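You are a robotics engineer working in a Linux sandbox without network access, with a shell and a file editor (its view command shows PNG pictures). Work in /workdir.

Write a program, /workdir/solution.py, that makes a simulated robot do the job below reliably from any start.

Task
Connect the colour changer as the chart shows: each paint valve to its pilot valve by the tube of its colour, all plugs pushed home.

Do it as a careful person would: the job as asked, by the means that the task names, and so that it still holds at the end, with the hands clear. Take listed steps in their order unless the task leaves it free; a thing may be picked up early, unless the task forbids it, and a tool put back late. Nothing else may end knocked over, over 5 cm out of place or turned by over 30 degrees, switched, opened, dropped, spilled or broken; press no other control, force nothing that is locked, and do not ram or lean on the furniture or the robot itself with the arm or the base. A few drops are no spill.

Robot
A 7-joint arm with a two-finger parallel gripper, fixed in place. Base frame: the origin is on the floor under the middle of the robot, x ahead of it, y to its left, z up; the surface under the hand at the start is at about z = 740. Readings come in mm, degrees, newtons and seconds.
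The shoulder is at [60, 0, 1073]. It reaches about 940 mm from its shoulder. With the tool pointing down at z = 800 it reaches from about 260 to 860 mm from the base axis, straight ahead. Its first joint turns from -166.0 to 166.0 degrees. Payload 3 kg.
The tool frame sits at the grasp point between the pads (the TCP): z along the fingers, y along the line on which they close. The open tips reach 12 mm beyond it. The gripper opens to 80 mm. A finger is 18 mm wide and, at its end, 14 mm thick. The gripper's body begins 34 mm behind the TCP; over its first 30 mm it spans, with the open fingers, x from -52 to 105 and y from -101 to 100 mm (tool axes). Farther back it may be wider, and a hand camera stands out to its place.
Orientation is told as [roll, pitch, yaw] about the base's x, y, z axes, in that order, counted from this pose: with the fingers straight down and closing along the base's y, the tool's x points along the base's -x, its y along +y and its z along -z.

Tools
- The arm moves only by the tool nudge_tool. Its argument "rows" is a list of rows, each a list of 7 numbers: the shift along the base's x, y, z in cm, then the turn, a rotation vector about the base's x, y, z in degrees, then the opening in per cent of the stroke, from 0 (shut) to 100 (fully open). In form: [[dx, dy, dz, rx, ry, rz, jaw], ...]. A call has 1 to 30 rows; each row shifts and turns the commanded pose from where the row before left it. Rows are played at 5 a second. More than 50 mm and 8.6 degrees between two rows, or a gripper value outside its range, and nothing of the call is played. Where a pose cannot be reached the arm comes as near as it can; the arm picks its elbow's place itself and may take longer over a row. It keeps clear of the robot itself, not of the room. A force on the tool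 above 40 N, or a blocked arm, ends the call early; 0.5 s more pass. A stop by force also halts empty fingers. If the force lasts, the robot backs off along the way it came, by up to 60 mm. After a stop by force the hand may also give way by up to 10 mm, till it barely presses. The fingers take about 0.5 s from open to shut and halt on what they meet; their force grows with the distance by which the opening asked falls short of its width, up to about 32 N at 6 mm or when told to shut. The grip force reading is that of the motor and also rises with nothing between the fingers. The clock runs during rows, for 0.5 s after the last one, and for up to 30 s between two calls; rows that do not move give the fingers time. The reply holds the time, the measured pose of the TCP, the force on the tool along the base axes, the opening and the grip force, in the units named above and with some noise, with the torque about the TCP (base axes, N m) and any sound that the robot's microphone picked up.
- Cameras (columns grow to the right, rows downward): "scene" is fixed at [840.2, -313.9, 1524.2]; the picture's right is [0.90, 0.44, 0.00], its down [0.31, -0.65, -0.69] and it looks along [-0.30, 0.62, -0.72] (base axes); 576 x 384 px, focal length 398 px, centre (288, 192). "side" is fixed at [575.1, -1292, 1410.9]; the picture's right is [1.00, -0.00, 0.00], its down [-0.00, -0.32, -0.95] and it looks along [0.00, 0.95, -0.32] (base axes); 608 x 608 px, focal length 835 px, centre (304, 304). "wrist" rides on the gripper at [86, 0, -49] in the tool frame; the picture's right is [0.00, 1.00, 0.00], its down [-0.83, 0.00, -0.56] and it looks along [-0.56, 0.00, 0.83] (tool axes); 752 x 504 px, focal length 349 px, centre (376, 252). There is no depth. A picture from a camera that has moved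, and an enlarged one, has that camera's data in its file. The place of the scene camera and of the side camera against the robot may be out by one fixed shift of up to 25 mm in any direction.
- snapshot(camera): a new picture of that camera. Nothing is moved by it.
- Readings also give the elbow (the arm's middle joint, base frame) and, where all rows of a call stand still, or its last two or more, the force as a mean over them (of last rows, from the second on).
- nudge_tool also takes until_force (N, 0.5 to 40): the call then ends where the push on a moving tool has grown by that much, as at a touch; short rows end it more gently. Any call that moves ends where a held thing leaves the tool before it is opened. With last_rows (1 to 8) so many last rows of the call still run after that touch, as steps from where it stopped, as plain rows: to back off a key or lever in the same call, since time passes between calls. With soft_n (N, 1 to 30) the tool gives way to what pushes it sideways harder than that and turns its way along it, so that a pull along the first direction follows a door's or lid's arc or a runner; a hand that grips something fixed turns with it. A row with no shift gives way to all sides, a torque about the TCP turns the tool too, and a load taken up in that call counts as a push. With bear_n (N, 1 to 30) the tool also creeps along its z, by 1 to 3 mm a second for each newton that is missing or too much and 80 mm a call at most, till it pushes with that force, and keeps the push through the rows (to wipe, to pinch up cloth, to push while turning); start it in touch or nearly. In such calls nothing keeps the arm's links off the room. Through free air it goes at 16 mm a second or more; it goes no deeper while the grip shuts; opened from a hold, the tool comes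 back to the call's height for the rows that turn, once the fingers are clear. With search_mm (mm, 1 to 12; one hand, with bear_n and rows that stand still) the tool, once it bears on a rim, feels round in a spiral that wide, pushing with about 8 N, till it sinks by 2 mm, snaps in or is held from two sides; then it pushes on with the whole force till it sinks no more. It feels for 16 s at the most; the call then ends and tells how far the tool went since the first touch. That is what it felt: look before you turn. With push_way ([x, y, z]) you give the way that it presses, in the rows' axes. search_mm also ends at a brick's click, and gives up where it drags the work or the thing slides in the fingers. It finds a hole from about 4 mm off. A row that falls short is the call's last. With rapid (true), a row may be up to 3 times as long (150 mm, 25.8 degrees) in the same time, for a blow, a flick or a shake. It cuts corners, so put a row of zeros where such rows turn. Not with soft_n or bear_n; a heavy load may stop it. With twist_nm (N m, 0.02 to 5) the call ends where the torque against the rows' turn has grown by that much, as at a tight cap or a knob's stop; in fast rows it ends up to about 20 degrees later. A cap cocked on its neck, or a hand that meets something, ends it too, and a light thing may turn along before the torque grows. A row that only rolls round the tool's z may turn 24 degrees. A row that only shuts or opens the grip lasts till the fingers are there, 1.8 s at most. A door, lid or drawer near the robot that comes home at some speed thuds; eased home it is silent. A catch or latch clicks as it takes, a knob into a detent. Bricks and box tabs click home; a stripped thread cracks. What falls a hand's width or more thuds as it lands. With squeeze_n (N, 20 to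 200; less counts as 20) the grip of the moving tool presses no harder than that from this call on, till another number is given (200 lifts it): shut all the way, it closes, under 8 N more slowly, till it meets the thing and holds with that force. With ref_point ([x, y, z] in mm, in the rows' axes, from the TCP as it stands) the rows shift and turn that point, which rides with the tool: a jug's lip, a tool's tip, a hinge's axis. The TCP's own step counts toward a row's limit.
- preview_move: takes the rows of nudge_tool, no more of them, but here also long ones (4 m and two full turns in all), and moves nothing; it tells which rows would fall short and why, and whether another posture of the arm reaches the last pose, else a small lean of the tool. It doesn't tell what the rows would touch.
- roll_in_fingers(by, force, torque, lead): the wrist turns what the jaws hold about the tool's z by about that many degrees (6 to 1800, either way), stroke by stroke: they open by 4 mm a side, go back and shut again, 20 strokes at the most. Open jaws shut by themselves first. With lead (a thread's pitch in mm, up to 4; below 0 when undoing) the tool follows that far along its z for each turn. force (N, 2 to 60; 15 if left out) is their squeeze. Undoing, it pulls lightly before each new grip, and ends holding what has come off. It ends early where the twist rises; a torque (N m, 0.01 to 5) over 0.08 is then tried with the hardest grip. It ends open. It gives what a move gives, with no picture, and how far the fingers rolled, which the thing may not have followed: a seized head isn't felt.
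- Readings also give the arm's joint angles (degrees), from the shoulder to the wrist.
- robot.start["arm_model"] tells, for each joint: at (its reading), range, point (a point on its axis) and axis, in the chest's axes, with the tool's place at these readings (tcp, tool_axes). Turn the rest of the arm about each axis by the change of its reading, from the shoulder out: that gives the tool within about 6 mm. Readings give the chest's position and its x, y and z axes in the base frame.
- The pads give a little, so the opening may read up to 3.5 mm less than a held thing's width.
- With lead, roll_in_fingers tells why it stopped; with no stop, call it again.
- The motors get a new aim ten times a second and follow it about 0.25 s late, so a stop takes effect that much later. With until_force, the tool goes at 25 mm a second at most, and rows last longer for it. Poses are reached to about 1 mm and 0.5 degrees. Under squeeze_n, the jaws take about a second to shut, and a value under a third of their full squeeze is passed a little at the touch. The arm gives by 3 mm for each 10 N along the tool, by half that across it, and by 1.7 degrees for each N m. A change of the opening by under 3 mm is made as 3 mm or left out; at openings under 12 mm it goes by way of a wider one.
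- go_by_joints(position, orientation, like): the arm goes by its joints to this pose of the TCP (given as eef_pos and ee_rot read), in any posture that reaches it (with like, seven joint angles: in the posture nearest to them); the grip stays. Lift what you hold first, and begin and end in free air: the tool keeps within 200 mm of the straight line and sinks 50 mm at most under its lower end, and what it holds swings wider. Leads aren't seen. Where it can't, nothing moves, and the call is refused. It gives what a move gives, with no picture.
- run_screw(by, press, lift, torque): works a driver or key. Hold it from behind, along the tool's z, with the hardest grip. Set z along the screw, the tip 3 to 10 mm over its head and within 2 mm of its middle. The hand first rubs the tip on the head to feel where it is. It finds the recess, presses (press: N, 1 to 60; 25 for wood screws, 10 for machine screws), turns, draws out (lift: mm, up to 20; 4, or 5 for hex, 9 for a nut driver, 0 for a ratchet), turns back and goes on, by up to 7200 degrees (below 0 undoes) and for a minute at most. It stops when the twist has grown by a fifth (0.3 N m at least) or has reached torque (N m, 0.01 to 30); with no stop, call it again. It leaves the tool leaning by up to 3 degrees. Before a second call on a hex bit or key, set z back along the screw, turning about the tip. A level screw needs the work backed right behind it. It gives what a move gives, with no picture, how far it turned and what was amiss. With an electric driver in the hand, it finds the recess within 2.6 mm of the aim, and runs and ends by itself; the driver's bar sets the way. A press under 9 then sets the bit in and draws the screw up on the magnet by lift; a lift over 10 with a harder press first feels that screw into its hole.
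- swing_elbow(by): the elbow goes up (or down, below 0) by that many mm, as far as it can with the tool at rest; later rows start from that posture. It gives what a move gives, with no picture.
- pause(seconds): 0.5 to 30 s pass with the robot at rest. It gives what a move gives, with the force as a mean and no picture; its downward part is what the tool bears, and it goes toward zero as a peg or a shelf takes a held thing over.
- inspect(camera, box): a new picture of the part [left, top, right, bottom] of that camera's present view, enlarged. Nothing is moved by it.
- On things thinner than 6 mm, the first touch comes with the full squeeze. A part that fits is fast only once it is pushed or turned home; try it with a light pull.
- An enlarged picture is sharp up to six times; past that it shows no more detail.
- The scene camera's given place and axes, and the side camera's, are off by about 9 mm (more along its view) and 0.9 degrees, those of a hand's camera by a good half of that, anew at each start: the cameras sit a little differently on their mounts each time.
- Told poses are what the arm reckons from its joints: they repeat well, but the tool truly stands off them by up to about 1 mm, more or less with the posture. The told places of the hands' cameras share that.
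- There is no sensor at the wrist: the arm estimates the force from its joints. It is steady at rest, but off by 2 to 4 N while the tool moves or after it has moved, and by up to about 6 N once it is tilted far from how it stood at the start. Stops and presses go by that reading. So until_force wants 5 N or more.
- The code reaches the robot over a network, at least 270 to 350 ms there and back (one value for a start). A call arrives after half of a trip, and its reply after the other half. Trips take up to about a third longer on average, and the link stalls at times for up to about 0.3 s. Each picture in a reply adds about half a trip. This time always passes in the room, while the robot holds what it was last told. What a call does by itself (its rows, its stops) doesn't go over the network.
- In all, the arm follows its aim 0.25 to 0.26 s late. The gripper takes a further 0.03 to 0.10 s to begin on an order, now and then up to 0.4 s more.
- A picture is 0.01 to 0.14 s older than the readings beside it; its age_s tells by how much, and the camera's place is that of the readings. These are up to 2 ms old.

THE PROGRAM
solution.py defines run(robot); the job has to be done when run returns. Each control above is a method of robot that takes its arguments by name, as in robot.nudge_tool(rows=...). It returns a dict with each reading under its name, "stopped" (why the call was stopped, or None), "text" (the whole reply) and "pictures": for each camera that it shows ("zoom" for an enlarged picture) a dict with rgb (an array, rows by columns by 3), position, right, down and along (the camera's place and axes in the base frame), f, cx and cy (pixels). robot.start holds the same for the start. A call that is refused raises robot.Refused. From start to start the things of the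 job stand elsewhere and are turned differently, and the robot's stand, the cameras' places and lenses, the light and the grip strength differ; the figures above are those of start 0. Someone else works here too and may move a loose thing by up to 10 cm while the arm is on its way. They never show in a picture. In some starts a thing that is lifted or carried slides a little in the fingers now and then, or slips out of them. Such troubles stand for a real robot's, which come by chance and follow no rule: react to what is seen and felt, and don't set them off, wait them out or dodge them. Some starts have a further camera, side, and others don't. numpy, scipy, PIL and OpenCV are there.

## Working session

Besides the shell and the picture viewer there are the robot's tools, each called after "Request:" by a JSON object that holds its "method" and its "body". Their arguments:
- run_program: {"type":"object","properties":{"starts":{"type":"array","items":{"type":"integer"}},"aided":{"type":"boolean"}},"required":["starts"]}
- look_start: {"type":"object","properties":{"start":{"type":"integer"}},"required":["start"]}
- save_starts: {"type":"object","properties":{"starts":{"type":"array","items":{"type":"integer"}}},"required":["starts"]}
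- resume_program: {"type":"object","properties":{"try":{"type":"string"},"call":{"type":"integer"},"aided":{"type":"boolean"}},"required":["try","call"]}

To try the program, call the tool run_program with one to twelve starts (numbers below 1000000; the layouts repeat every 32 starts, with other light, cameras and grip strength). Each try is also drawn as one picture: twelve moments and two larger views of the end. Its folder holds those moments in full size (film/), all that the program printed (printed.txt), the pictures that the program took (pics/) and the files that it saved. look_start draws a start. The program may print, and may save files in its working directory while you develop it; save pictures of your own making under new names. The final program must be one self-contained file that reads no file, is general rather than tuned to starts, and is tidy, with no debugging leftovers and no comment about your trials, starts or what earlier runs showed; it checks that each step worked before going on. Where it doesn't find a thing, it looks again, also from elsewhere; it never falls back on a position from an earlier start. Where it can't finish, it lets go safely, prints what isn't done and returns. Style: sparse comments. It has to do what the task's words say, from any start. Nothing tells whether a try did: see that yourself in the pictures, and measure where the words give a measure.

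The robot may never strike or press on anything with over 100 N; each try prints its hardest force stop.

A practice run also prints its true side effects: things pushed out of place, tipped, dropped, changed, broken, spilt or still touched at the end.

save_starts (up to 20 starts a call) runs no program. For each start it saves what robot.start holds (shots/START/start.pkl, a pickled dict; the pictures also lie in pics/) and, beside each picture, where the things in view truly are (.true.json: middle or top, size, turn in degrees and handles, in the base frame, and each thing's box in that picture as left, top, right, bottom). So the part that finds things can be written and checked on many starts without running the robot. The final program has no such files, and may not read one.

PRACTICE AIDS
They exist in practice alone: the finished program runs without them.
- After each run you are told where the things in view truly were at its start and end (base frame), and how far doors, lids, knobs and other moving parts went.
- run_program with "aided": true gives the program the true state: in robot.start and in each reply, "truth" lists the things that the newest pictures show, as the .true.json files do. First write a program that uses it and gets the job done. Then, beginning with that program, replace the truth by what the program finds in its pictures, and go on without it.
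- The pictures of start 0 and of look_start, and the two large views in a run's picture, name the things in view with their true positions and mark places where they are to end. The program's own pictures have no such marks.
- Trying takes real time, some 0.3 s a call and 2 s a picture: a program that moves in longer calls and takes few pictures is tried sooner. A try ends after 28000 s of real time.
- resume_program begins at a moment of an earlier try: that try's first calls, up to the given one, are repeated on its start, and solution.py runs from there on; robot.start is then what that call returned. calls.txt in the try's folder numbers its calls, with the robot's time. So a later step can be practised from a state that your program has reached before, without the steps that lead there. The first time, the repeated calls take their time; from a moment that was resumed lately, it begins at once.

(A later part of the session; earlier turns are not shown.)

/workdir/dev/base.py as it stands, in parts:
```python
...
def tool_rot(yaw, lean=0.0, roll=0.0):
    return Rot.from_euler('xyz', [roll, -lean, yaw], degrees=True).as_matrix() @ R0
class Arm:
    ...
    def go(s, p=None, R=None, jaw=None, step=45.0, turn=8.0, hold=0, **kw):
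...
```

```bash
cd /workdir; ls runs/003_start0 runs/003_start0/pics; sed -n 2,30p runs/003_start0/printed.txt | cut -c1-400; grep -E "eef_pos|ee_rot|joint a" runs/003_start0/printed.txt | cut -c1-80 | awk 'NR%7<4' | head -50; head -5 runs/003_start0/calls.txt | cut -c1-300
```

```text
runs/003_start0:
calls.txt
film
film.png
pics
printed.txt
solution.py

runs/003_start0/pics:
000_scene.json
000_scene.png
000_side.json
000_side.png
000_wrist.json
000_wrist.png
002_wrist.json
002_wrist.png
004_wrist.json
004_wrist.png
007_wrist.json
007_wrist.png
010_wrist.json
010_wrist.png
012_wrist.json
012_wrist.png
014_wrist.json
014_wrist.png
017_wrist.json
017_wrist.png
019_wrist.json
019_wrist.png
022_wrist.json
022_wrist.png
024_wrist.json
024_wrist.png
027_wrist.json
027_wrist.png
028_zoom.json
028_zoom.png
clock: 2.2
eef_pos: [391.9, 464.3, 950.2]
ee_rot: [0.1, 0.2, 52.1]
wrist_force: [-1.0, -1.4, 1.8]
wrist_torque: [0.16, -0.19, -0.01]
grip_width: 79.9
grip_force: 0.1
joint angles: [59.9, 12.6, -5.6, 121.2, 1.9, 46.5, 1.0]
elbow: [142.0, 124.9, 1362.9]
joints allow a turn about the tool's z of: [120.0, -210.0]
chest position: [-0.0, 0.0, 1073.1]
chest axes: [[1.0, 0.0, 0.0], [0.0, 1.0, -0.0001], [0.0, 0.0001, 1.0]] [] [390.83170175 464.3312197  950.        ]
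taken ['stopped', 'text', 'taken', 'truth', 'pictures']
clock: 4.6
eef_pos: [549.0, 341.0, 950.5]
ee_rot: [0.1, -0.2, 52.0]
wrist_force: [-1.9, 0.5, 1.0]
wrist_torque: [-0.2, -0.07, -0.27]
grip_width: 79.9
grip_force: 0.0
joint angles: [48.5, 16.7, -14.3, 115.9, 5.6, 47.9, -21.0]
elbow: [186.1, 111.9, 1353.0]
joints allow a turn about the tool's z of: [170.0, -200.0]
chest position: [-0.0, 0.0, 1073.1]
chest axes: [[1.0, 0.0, 0.0], [0.0, 1.0, 0.0], [0.0, 0.0, 1.0]] [] [548.43385247 341.19892464 950.        ]
taken ['stopped', 'text', 'taken', 'truth', 'pictures']
clock: 7.9
eef_pos: [705.6, 219.7, 950.2]
ee_rot: [-0.1, -0.1, 52.0]
eef_pos: [391.9, 464.3, 950.2]
ee_rot: [0.1, 0.2, 52.1]
joint angles: [59.9, 12.6, -5.6, 121.2, 1.9, 46.5, 1.0]
eef_pos: [705.6, 219.7, 950.2]
ee_rot: [-0.1, -0.1, 52.0]
joint angles: [32.3, 31.0, -16.0, 94.1, 9.8, 56.0, -39.0]
eef_pos: [725.0, 241.4, 850.5]
ee_rot: [-0.3, -0.2, 51.9]
joint angles: [41.5, 35.0, -13.6, 103.9, 11.3, 42.1, -30.0]
eef_pos: [503.5, 414.1, 851.0]
ee_rot: [-0.1, -0.2, 51.9]
joint angles: [64.6, 27.4, -10.3, 116.5, 7.5, 36.6, -2.5]
eef_pos: [415.9, 495.6, 791.4]
ee_rot: [0.1, -19.8, 51.9]
joint angles: [59.8, 34.5, -3.5, 125.0, 12.8, 0.9, -7.4]
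eef_pos: [636.7, 323.9, 790.9]
ee_rot: [0.2, -19.7, 52.0]
joint angles: [18.4, 40.2, 11.1, 113.0, 9.4, 9.8, -35.2]
eef_pos: [730.3, 251.1, 790.0]
1 2.2 s nudge_tool
2 2.5 s snapshot
3 4.6 s nudge_tool
4 5.1 s snapshot
5 7.9 s nudge_tool
```

```bash
cd /workdir; cat > dev/mont.py <<'EOF'
import sys
from PIL import Image, ImageDraw
out,cols,scale=sys.argv[1],int(sys.argv[2]),float(sys.argv[3])
fs=sys.argv[4:]
ims=[Image.open(f).convert('RGB') for f in fs]
w,h=[int(x*scale) for x in ims[0].size]
M=Image.new('RGB',(w*cols,h*((len(ims)+cols-1)//cols)))
for i,im in enumerate(ims):
    im=im.resize((w,h),Image.LANCZOS); ImageDraw.Draw(im).text((3,3),fs[i].split('/')[-1],fill=(255,0,255))
    M.paste(im,((i%cols)*w,(i//cols)*h))
M.save(out)
EOF
cd runs/003_start0/pics; python3 /workdir/dev/mont.py /workdir/pics/a.png 2 1 004_wrist.png 010_wrist.png 014_wrist.png 022_wrist.png 027_wrist.png 028_zoom.png
```

```text
(no output)
```

View /workdir/pics/a.png

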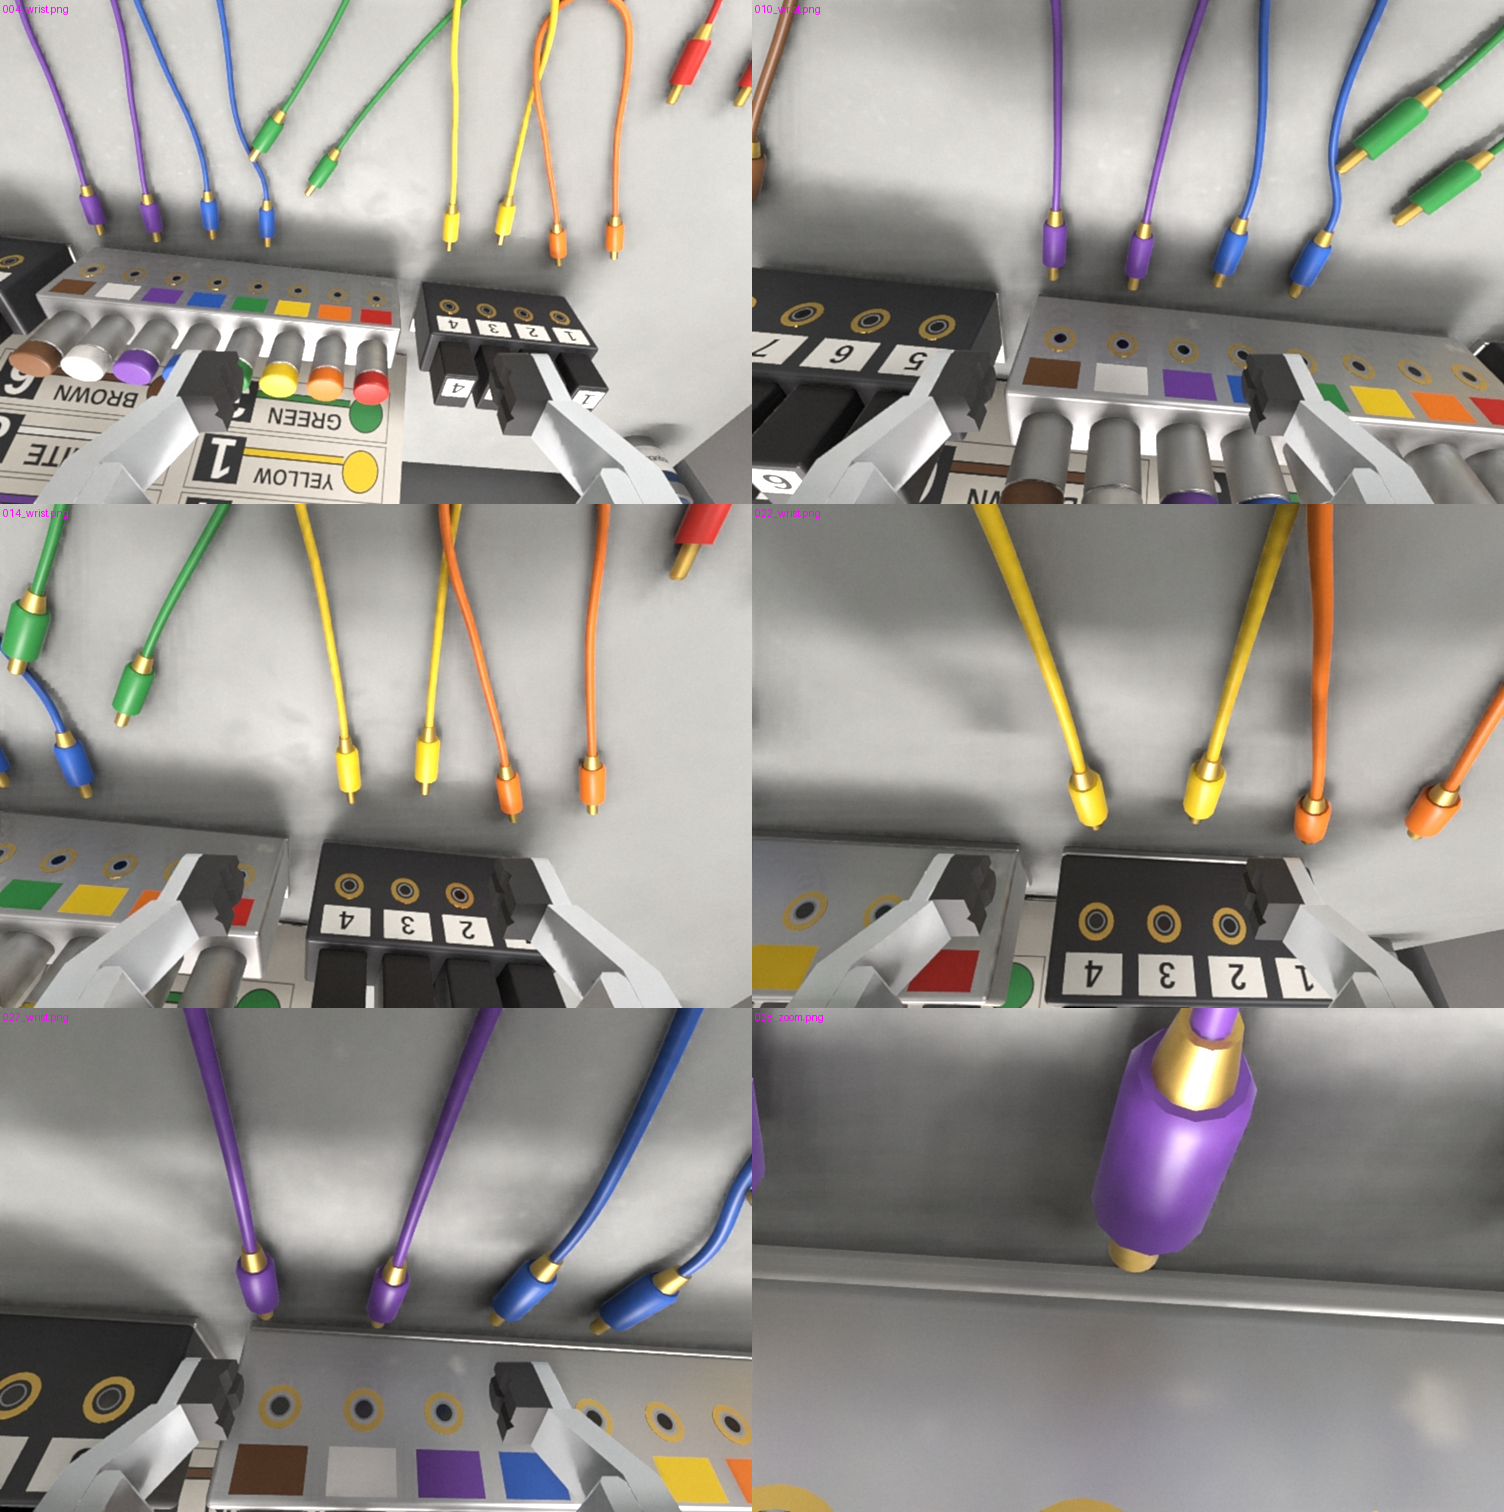

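```bash
cd /workdir; cat > dev/u.py <<'EOF'
import json, numpy as np, cv2
from PIL import Image
np.set_printoptions(precision=2, suppress=True, linewidth=160)
def load(path):
    c=json.load(open(path[:-4]+'.json')); 
    for k in ('position','right','down','along'): c[k]=np.array(c[k],float)
    c['rgb']=np.array(Image.open(path).convert('RGB')); return c
def ray(c,u,v):
    d=c['along']+c['right']*(u-c['cx'])/c['f']+c['down']*(v-c['cy'])/c['f']; return d/np.linalg.norm(d)
def tri(obs):
    A=np.zeros((3,3));b=np.zeros(3)
    for c,u,v in obs:
        d=ray(c,u,v);M=np.eye(3)-np.outer(d,d);A+=M;b+=M@c['position']
    p=np.linalg.solve(A,b)
    return p,[round(float(np.linalg.norm(np.cross(p-c['position'],ray(c,u,v)))),1) for c,u,v in obs]
EOF
cd dev; python3 -c "
from u import *
L=lambda n:load(f'../runs/003_start0/pics/{n:03d}_wrist.png')
a,b,c,d,e=L(4),L(10),L(14),L(22),L(27)
print('4',tri([(a,449,306),(c,349,382),(d,344,417)]))
print('3',tri([(a,486,310),(c,404,386),(d,411,419)]))
print('2',tri([(a,523,314),(c,459,391),(d,477,421)]))
print('br',tri([(a,93,269),(b,308,338),(e,280,398)]))
print('wh',tri([(a,135,274),(b,370,344),(e,363,401)]))
print('pu',tri([(a,176,278),(b,431,350),(e,443,404)]))
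print('5',tri([(a,10,261),(b,185,326),(e,109,391)]))
print('lab4',tri([(a,453,325),(c,346,417),(d,342,470)]))
print('labbr',tri([(a,73,286),(b,300,373),(e,269,461)]))
print('top corner',tri([(a,416,335),(c,306,433),(d,294,496)]))
print('bot corner',tri([(a,423,282),(c,323,339),(d,310,352)]))
print(json.load(open('../runs/003_start0/pics/028_zoom.json')), json.load(open('../runs/003_start0/pics/027_wrist.json')))
"; cd ../runs/003_start0/; python3 -c "
from PIL import Image
print(Image.open('film.png').size)"; ls film
```

```text
4 (array([574.84, 477.49, 772.89]), [0.7, 1.0, 0.5])
3 (array([551.63, 500.83, 773.1 ]), [0.9, 1.3, 0.4])
2 (array([528.2 , 525.09, 773.26]), [0.9, 1.3, 0.5])
br (array([788.02, 264.23, 770.73]), [2.5, 1.1, 1.9])
wh (array([765.63, 288.6 , 770.47]), [2.4, 0.9, 2.2])
pu (array([742.14, 312.46, 770.75]), [2.3, 0.5, 2.2])
5 (array([831.49, 218.72, 771.02]), [1.9, 1.5, 1.2])
lab4 (array([575.61, 478.27, 794.21]), [0.8, 1.2, 0.8])
labbr (array([788.33, 263.83, 792.4 ]), [2.2, 0.9, 1.5])
top corner (array([599.36, 468.72, 800.61]), [6.4, 3.8, 5.1])
bot corner (array([589.16, 464.39, 741.52]), [0.8, 1.2, 0.6])
{'position': [670.2, 173.6, 806.0], 'right': [-0.7874, 0.6165, 0.0004], 'down': [0.3606, 0.4601, 0.8113], 'along': [0.5, 0.6389, -0.5846], 'f': 1311.5, 'cx': 376.0, 'cy': 7.6, 'age_s': 0.041} {'position': [670.2, 173.6, 806.0], 'right': [-0.7874, 0.6165, 0.0003], 'down': [0.3605, 0.4601, 0.8113], 'along': [0.5001, 0.6389, -0.5846], 'f': 348.8, 'cx': 376.0, 'cy': 252.0, 'age_s': 0.017}
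(1280, 1000)
00_0s.png
01_5s.png
02_5s.png
03_11s.png
04_11s.png
05_16s.png
06_16s.png
07_22s.png
08_22s.png
09_27s.png
10_27s.png
11_29s.png
```

View /workdir/runs/003_start0/film.png

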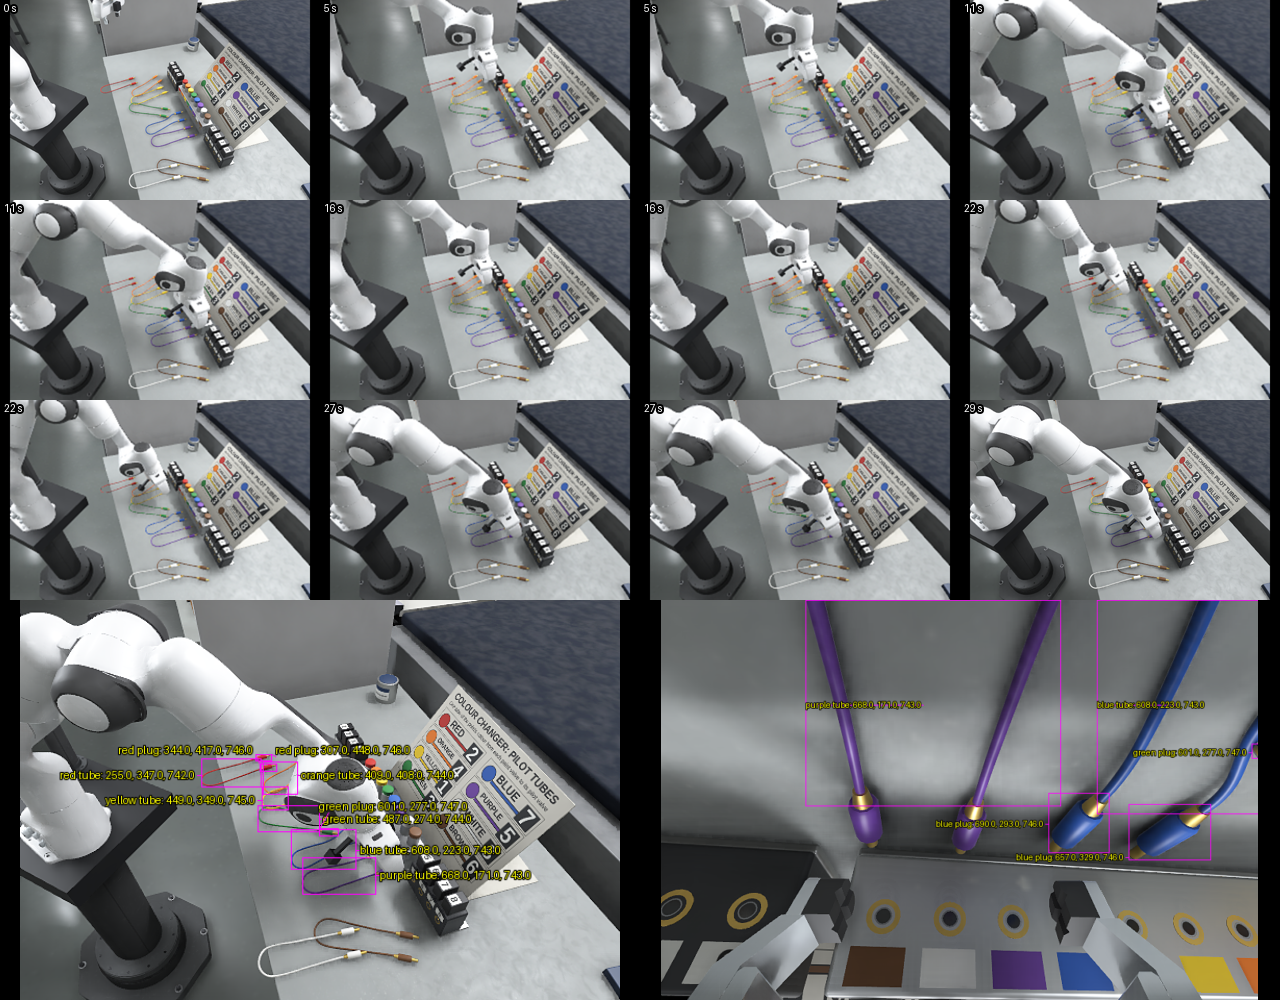

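```bash
cd /workdir; cat >> dev/base.py <<'EOF'
def proj(c, p):
    d = np.asarray(p, float) - c['position']
    z = d @ c['along']
    return np.stack([c['cx'] + c['f'] * (d @ c['right']) / z, c['cy'] + c['f'] * (d @ c['down']) / z], -1)
def zoom(robot, name, p, half):
    c = robot.start['pictures'][name]
    u, v = proj(c, p)
    h, w = c['rgb'].shape[:2]
    return robot.inspect(camera=name, box=[int(u - half), int(v - half * h / w), int(u + half), int(v + half * h / w)])
EOF
cat dev/base.py > solution.py; cat >> solution.py <<'EOF'
def run(robot):
    a = Arm(robot)
    c = robot.start['pictures']['side']
    p = np.array([450, -150, 1000.])
    d = p + [0,0,50] - c['position']; d /= np.linalg.norm(d)
    x = np.cross(d, [0,0,-1.]); x /= np.linalg.norm(x)
    R = np.stack([x, d, np.cross(x, d)], 1)
    a.go(p, R, hold=2); print(a.last['text'])
    zoom(robot, 'side', p + [-10,0,70], 100)
    zoom(robot, 'side', p + [0,0,20], 45)
    robot.inspect(camera='wrist', box=[150,330,300,450])
    R2 = R @ Rot.from_euler('z', 90, degrees=True).as_matrix()
    a.go(p, R2, jaw=16, hold=2); print(a.last['text'])
    zoom(robot, 'side', p + [0,0,70], 100)
    zoom(robot, 'side', p + [0,0,20], 45)
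    robot.inspect(camera='wrist', box=[276,330,476,464])
EOF
```

```text
(no output)
```

Request:
{"method": "run_program", "body": {"starts": [0]}}

```text
start 0: the program ran to its end; ended at 12 s after 8 calls; force stops 0; side effects: none; picture: runs/004_start0/film.png
truly, at the start (base frame, mm): red tube middle [255.0, 347.0, 742.0]; red plug middle [307.0, 448.0, 746.0], turned -39.0 degrees; red plug middle [344.0, 417.0, 746.0], turned -39.0 degrees; orange tube middle [409.0, 408.0, 744.0]; orange plug middle [424.0, 525.0, 746.0], turned -18.0 degrees; orange plug middle [466.0, 501.0, 746.0], turned -19.0 degrees; yellow tube middle [449.0, 349.0, 745.0]; yellow plug middle [493.0, 450.0, 746.0], turned -36.0 degrees; yellow plug middle [533.0, 428.0, 746.0], turned -35.0 degrees; green tube middle [487.0, 274.0, 744.0]; green plug middle [588.0, 323.0, 746.0], turned -74.0 degrees; green plug middle [601.0, 277.0, 747.0], turned -78.0 degrees; blue tube middle [608.0, 223.0, 743.0]; blue plug middle [657.0, 329.0, 746.0], turned -47.0 degrees; blue plug middle [690.0, 293.0, 746.0], turned -47.0 degrees; purple tube middle [668.0, 171.0, 743.0]
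truly, at the end (base frame, mm): red tube middle [255.0, 347.0, 742.0]; red plug middle [307.0, 448.0, 746.0], turned -39.0 degrees; red plug middle [344.0, 417.0, 746.0], turned -39.0 degrees; orange tube middle [409.0, 408.0, 744.0]; orange plug middle [424.0, 525.0, 746.0], turned -18.0 degrees; orange plug middle [466.0, 501.0, 746.0], turned -19.0 degrees; yellow tube middle [449.0, 349.0, 745.0]; yellow plug middle [493.0, 450.0, 746.0], turned -36.0 degrees; yellow plug middle [533.0, 428.0, 746.0], turned -35.0 degrees; green tube middle [487.0, 274.0, 744.0]; green plug middle [588.0, 323.0, 746.0], turned -74.0 degrees; green plug middle [601.0, 277.0, 747.0], turned -78.0 degrees; blue tube middle [608.0, 223.0, 743.0]; blue plug middle [657.0, 329.0, 746.0], turned -47.0 degrees; blue plug middle [690.0, 293.0, 746.0], turned -47.0 degrees; purple tube middle [668.0, 171.0, 743.0]
clock: 4.4
eef_pos: [450.0, -150.6, 999.8]
ee_rot: [-17.4, -0.1, 6.1]
wrist_force: [-1.1, -0.7, 0.0]
mean force: [-0.57, -1.27, 0.09]
wrist_torque: [-0.03, -0.11, 0.05]
grip_width: 79.9
grip_force: 0.1
joint angles: [34.4, -29.2, -50.0, 150.1, -49.3, 54.9, 12.5]
elbow: [7.0, -113.0, 1375.0]
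joints allow a turn about the tool's z of: [120.0, -230.0]
chest position: [-0.0, 0.0, 1073.1]
chest axes: [[1.0, 0.0, 0.0], [0.0, 1.0, 0.0], [0.0, 0.0, 1.0]]
clock: 9.9
eef_pos: [450.2, -150.6, 1000.2]
ee_rot: [0.0, -17.2, -83.8]
wrist_force: [0.1, -0.2, 0.3]
mean force: [-0.03, -0.31, 0.35]
wrist_torque: [-0.08, -0.05, -0.02]
grip_width: 12.6
grip_force: 0.0
joint angles: [20.7, -23.7, -37.3, 150.9, -41.2, 49.6, 96.6]
elbow: [14.9, -70.1, 1389.0]
joints allow a turn about the tool's z of: [30.0, -320.0]
chest position: [-0.0, 0.0, 1073.1]
chest axes: [[1.0, 0.0, 0.0], [0.0, 1.0, 0.0], [0.0, 0.0, 1.0]]
```

```bash
cd /workdir/runs/004_start0/pics; ls; python3 - <<'EOF'
from PIL import Image
import glob,json
fs=sorted(glob.glob('*zoom.png'))
M=Image.new('RGB',(608*2+752,1216))
for i,f in enumerate(fs):
    M.paste(Image.open(f),((i%3)*608,(i//3)*608)); print(f,json.load(open(f[:-4]+'.json')))
M.save('/workdir/pics/a.png')
EOF
```

```text
000_scene.json
000_scene.png
000_side.json
000_side.png
000_wrist.json
000_wrist.png
002_zoom.json
002_zoom.png
003_zoom.json
003_zoom.png
005_zoom.json
005_zoom.png
007_zoom.json
007_zoom.png
008_zoom.json
008_zoom.png
010_zoom.json
010_zoom.png
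002_zoom.png {'position': [575.1, -1292.0, 1410.9], 'right': [1.0, -0.0042, 0.0], 'down': [-0.0013, -0.3161, -0.9487], 'along': [0.0039, 0.9487, -0.3161], 'f': 2539.1, 'cx': 605.0, 'cy': 386.1, 'age_s': 0.037}
003_zoom.png {'position': [575.1, -1292.0, 1410.9], 'right': [1.0, -0.0042, 0.0], 'down': [-0.0013, -0.3161, -0.9487], 'along': [0.0039, 0.9487, -0.3161], 'f': 5642.5, 'cx': 912.0, 'cy': 263.5, 'age_s': 0.02}
005_zoom.png {'position': [363.2, -145.3, 1045.9], 'right': [-0.1003, 0.9486, -0.3002], 'down': [0.8035, 0.2552, 0.5378], 'along': [0.5868, -0.1873, -0.7878], 'f': 1465.0, 'cx': 1010.2, 'cy': -327.6, 'age_s': 0.045}
007_zoom.png {'position': [575.1, -1292.0, 1410.9], 'right': [1.0, -0.0042, 0.0], 'down': [-0.0013, -0.3161, -0.9487], 'along': [0.0039, 0.9487, -0.3161], 'f': 2539.1, 'cx': 583.7, 'cy': 386.1, 'age_s': 0.019}
008_zoom.png {'position': [575.1, -1292.0, 1410.9], 'right': [1.0, -0.0042, 0.0], 'down': [-0.0013, -0.3161, -0.9487], 'along': [0.0039, 0.9487, -0.3161], 'f': 5642.5, 'cx': 912.0, 'cy': 263.5, 'age_s': 0.032}
010_zoom.png {'position': [439.9, -54.8, 1021.1], 'right': [0.9942, 0.1077, -0.0016], 'down': [0.0683, -0.6193, 0.7821], 'along': [0.0832, -0.7777, -0.6231], 'f': 1311.5, 'cx': 376.0, 'cy': -293.2, 'age_s': 0.024}
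```

View /workdir/pics/a.png

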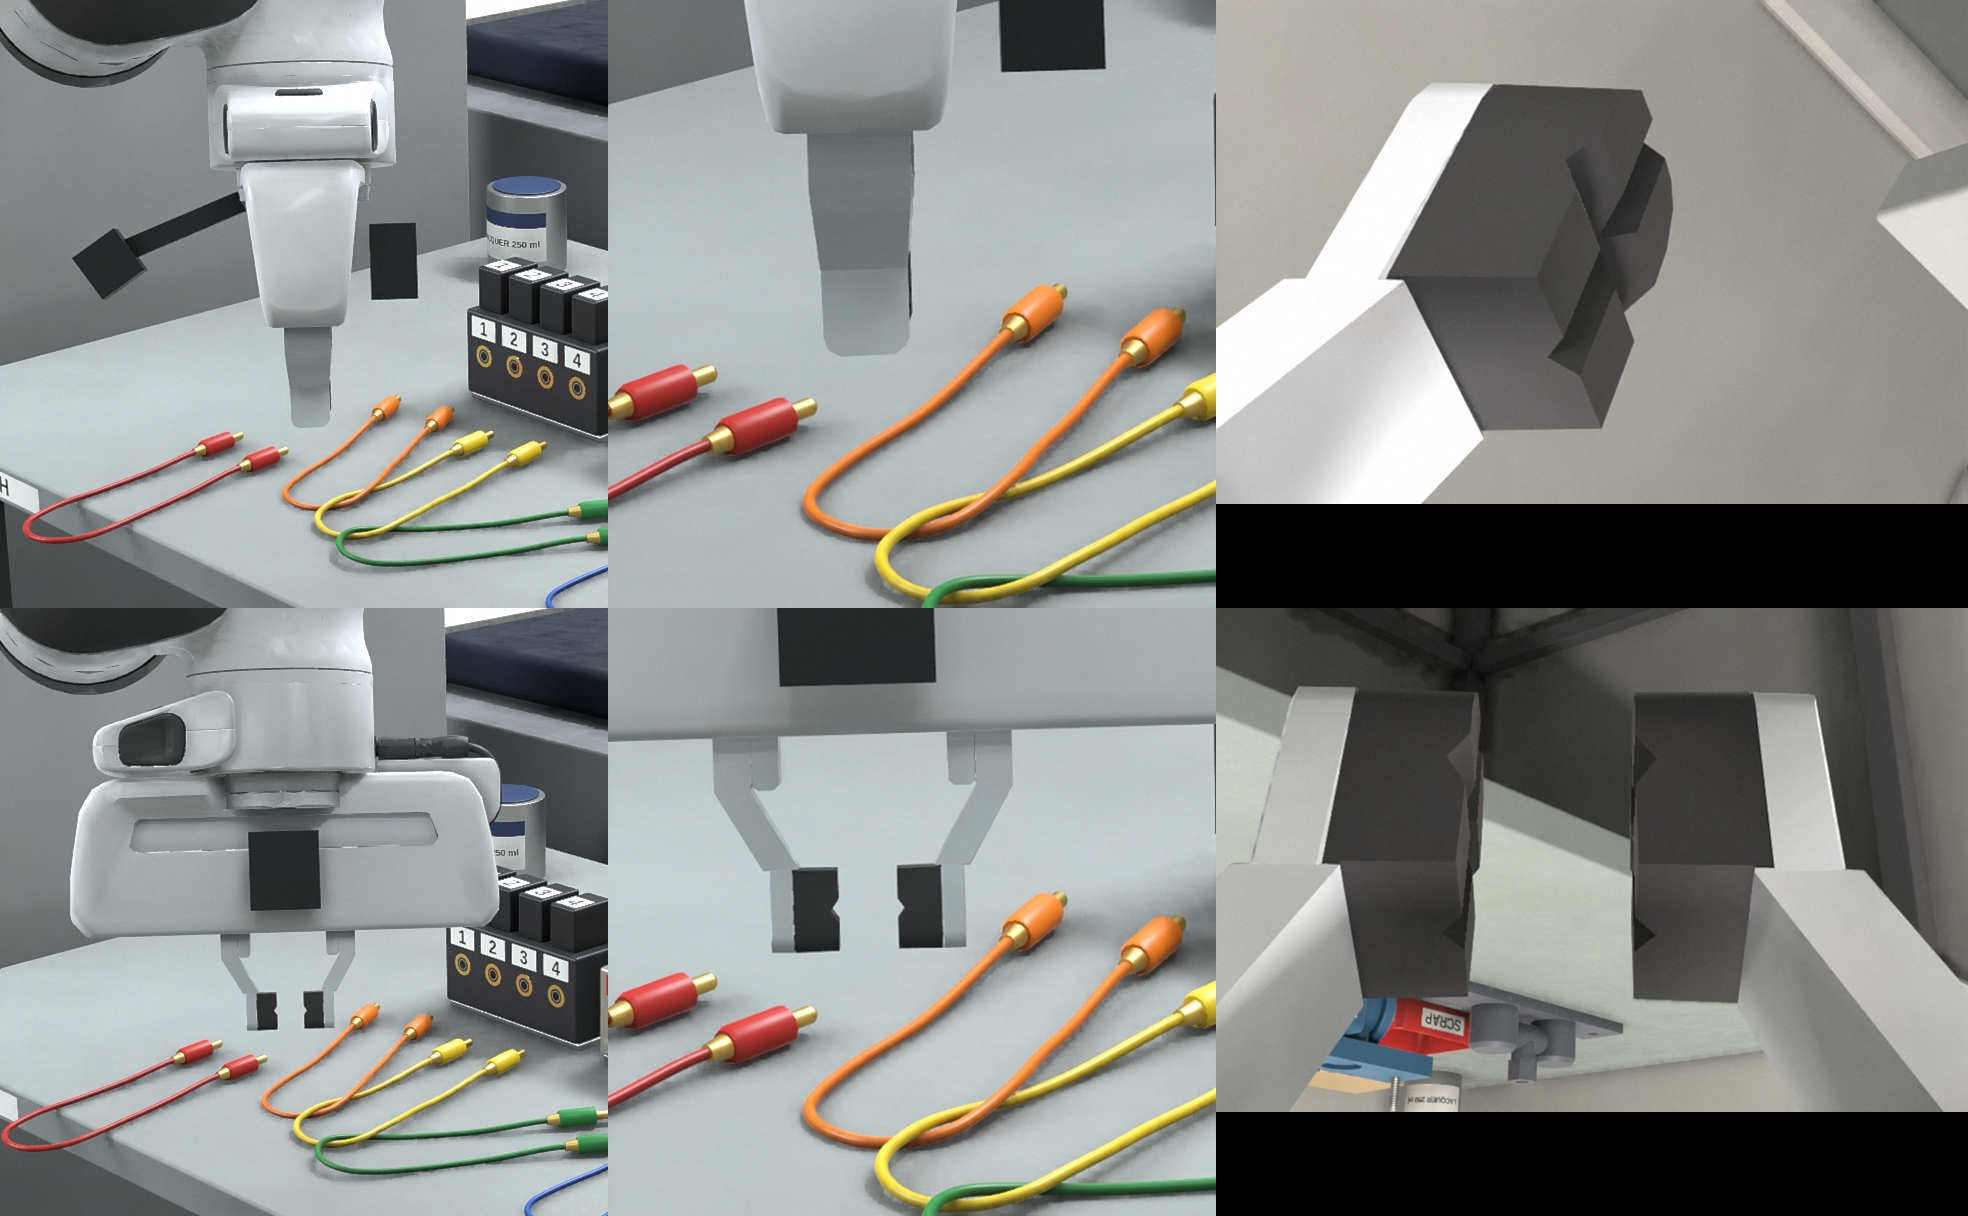

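```bash
cd /workdir; cat dev/base.py > solution.py; cat >> solution.py <<'EOF'
def run(robot):
    a = Arm(robot)
    yaw = 45
    u = np.array([np.cos(np.radians(yaw)), np.sin(np.radians(yaw)), 0]); v = np.array([-u[1], u[0], 0])
    c = np.array([704, 348, 0.])
    log = []
    for lat, back, z, lean, dy, roll in [(230,130,900,0,0,0),(230,100,830,25,0,0),(230,100,830,25,-30,0),(150,100,830,25,30,0),(120,100,850,25,0,20),(0,100,830,25,0,0),(0,100,850,25,0,-20),(0,120,850,0,0,0),(0,120,900,45,0,0),(-120,100,830,25,25,0),(-150,100,830,25,-30,0),(-230,100,830,25,0,0),(0,150,1000,30,0,0),(0,80,1000,0,0,0),(-200,150,1000,-20,0,0),(0,150,1000,-20,0,0),(200,150,1000,-20,0,0),(380,30,920,0,-80,0)]:
        r = a.go(c + lat * v - back * u + [0, 0, z], tool_rot(yaw + dy, lean, roll), hold=1)
        s = robot.snapshot(camera='wrist')
        log.append((r, s['pictures']['wrist']))
        if (lat, back, lean, dy, roll) in [(230,100,25,0,0), (0,100,25,0,0)]:
            q = proj(s['pictures']['wrist'], c + (lat + 0) * v + [0,0,772])
            robot.inspect(camera='wrist', box=[int(q[0]-63), int(q[1]-42), int(q[0]+63), int(q[1]+42)])
    pickle.dump(log, open('log.pkl', 'wb'))
EOF
python3 -c "
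import json,numpy as np
for s in range(32):
    t=json.load(open(f'shots/{s}/pics/000_scene.true.json'))['things']
    print(s,[(int(x['centre'][2]),x.get('tilt')) for x in t if 'plug' in x['name'] and (x['centre'][2]>747 or x['centre'][2]<746 or x.get('tilt')!=90)],end='; ')
"
```

```text
0 []; 1 []; 2 [(747, 88)]; 3 [(747, 89)]; 4 []; 5 [(747, 88)]; 6 []; 7 []; 8 []; 9 []; 10 []; 11 [(747, 89)]; 12 []; 13 [(748, 95)]; 14 []; 15 [(747, 89), (747, 88)]; 16 [(747, 88)]; 17 []; 18 []; 19 []; 20 []; 21 [(747, 89)]; 22 [(747, 89)]; 23 []; 24 []; 25 []; 26 [(747, 89)]; 27 [(747, 89)]; 28 [(747, 89)]; 29 [(747, 89), (747, 89)]; 30 []; 31 []; 
```

Request:
{"method": "run_program", "body": {"starts": [0]}}

```text
start 0: the program ran to its end; ended at 51 s after 38 calls; force stops 0; side effects: none; picture: runs/005_start0/film.png
truly, at the start (base frame, mm): red tube middle [255.0, 347.0, 742.0]; red plug middle [307.0, 448.0, 746.0], turned -39.0 degrees; red plug middle [344.0, 417.0, 746.0], turned -39.0 degrees; orange tube middle [409.0, 408.0, 744.0]; orange plug middle [424.0, 525.0, 746.0], turned -18.0 degrees; orange plug middle [466.0, 501.0, 746.0], turned -19.0 degrees; yellow tube middle [449.0, 349.0, 745.0]; yellow plug middle [493.0, 450.0, 746.0], turned -36.0 degrees; yellow plug middle [533.0, 428.0, 746.0], turned -35.0 degrees; green tube middle [487.0, 274.0, 744.0]; green plug middle [588.0, 323.0, 746.0], turned -74.0 degrees; green plug middle [601.0, 277.0, 747.0], turned -78.0 degrees; blue tube middle [608.0, 223.0, 743.0]; blue plug middle [657.0, 329.0, 746.0], turned -47.0 degrees; blue plug middle [690.0, 293.0, 746.0], turned -47.0 degrees; purple tube middle [668.0, 171.0, 743.0]
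truly, at the end (base frame, mm): red tube middle [255.0, 347.0, 742.0]; red plug middle [307.0, 448.0, 746.0], turned -39.0 degrees; red plug middle [344.0, 417.0, 746.0], turned -39.0 degrees; orange tube middle [409.0, 408.0, 744.0]; orange plug middle [424.0, 525.0, 746.0], turned -18.0 degrees; orange plug middle [466.0, 501.0, 746.0], turned -19.0 degrees; yellow tube middle [449.0, 349.0, 745.0]; yellow plug middle [493.0, 450.0, 746.0], turned -36.0 degrees; yellow plug middle [533.0, 428.0, 746.0], turned -35.0 degrees; green tube middle [487.0, 274.0, 744.0]; green plug middle [588.0, 323.0, 746.0], turned -74.0 degrees; green plug middle [601.0, 277.0, 747.0], turned -78.0 degrees; blue tube middle [608.0, 223.0, 743.0]; blue plug middle [657.0, 329.0, 746.0], turned -47.0 degrees; blue plug middle [690.0, 293.0, 746.0], turned -47.0 degrees; purple tube middle [668.0, 171.0, 743.0]
```

```bash
cd /workdir/runs/005_start0; ls; python3 /workdir/dev/mont.py /workdir/pics/a.png 4 0.66 $(ls pics/*wrist.png pics/*zoom.png | tail -n +2)
```

```text
calls.txt
film
film.png
log.pkl
pics
printed.txt
solution.py
```

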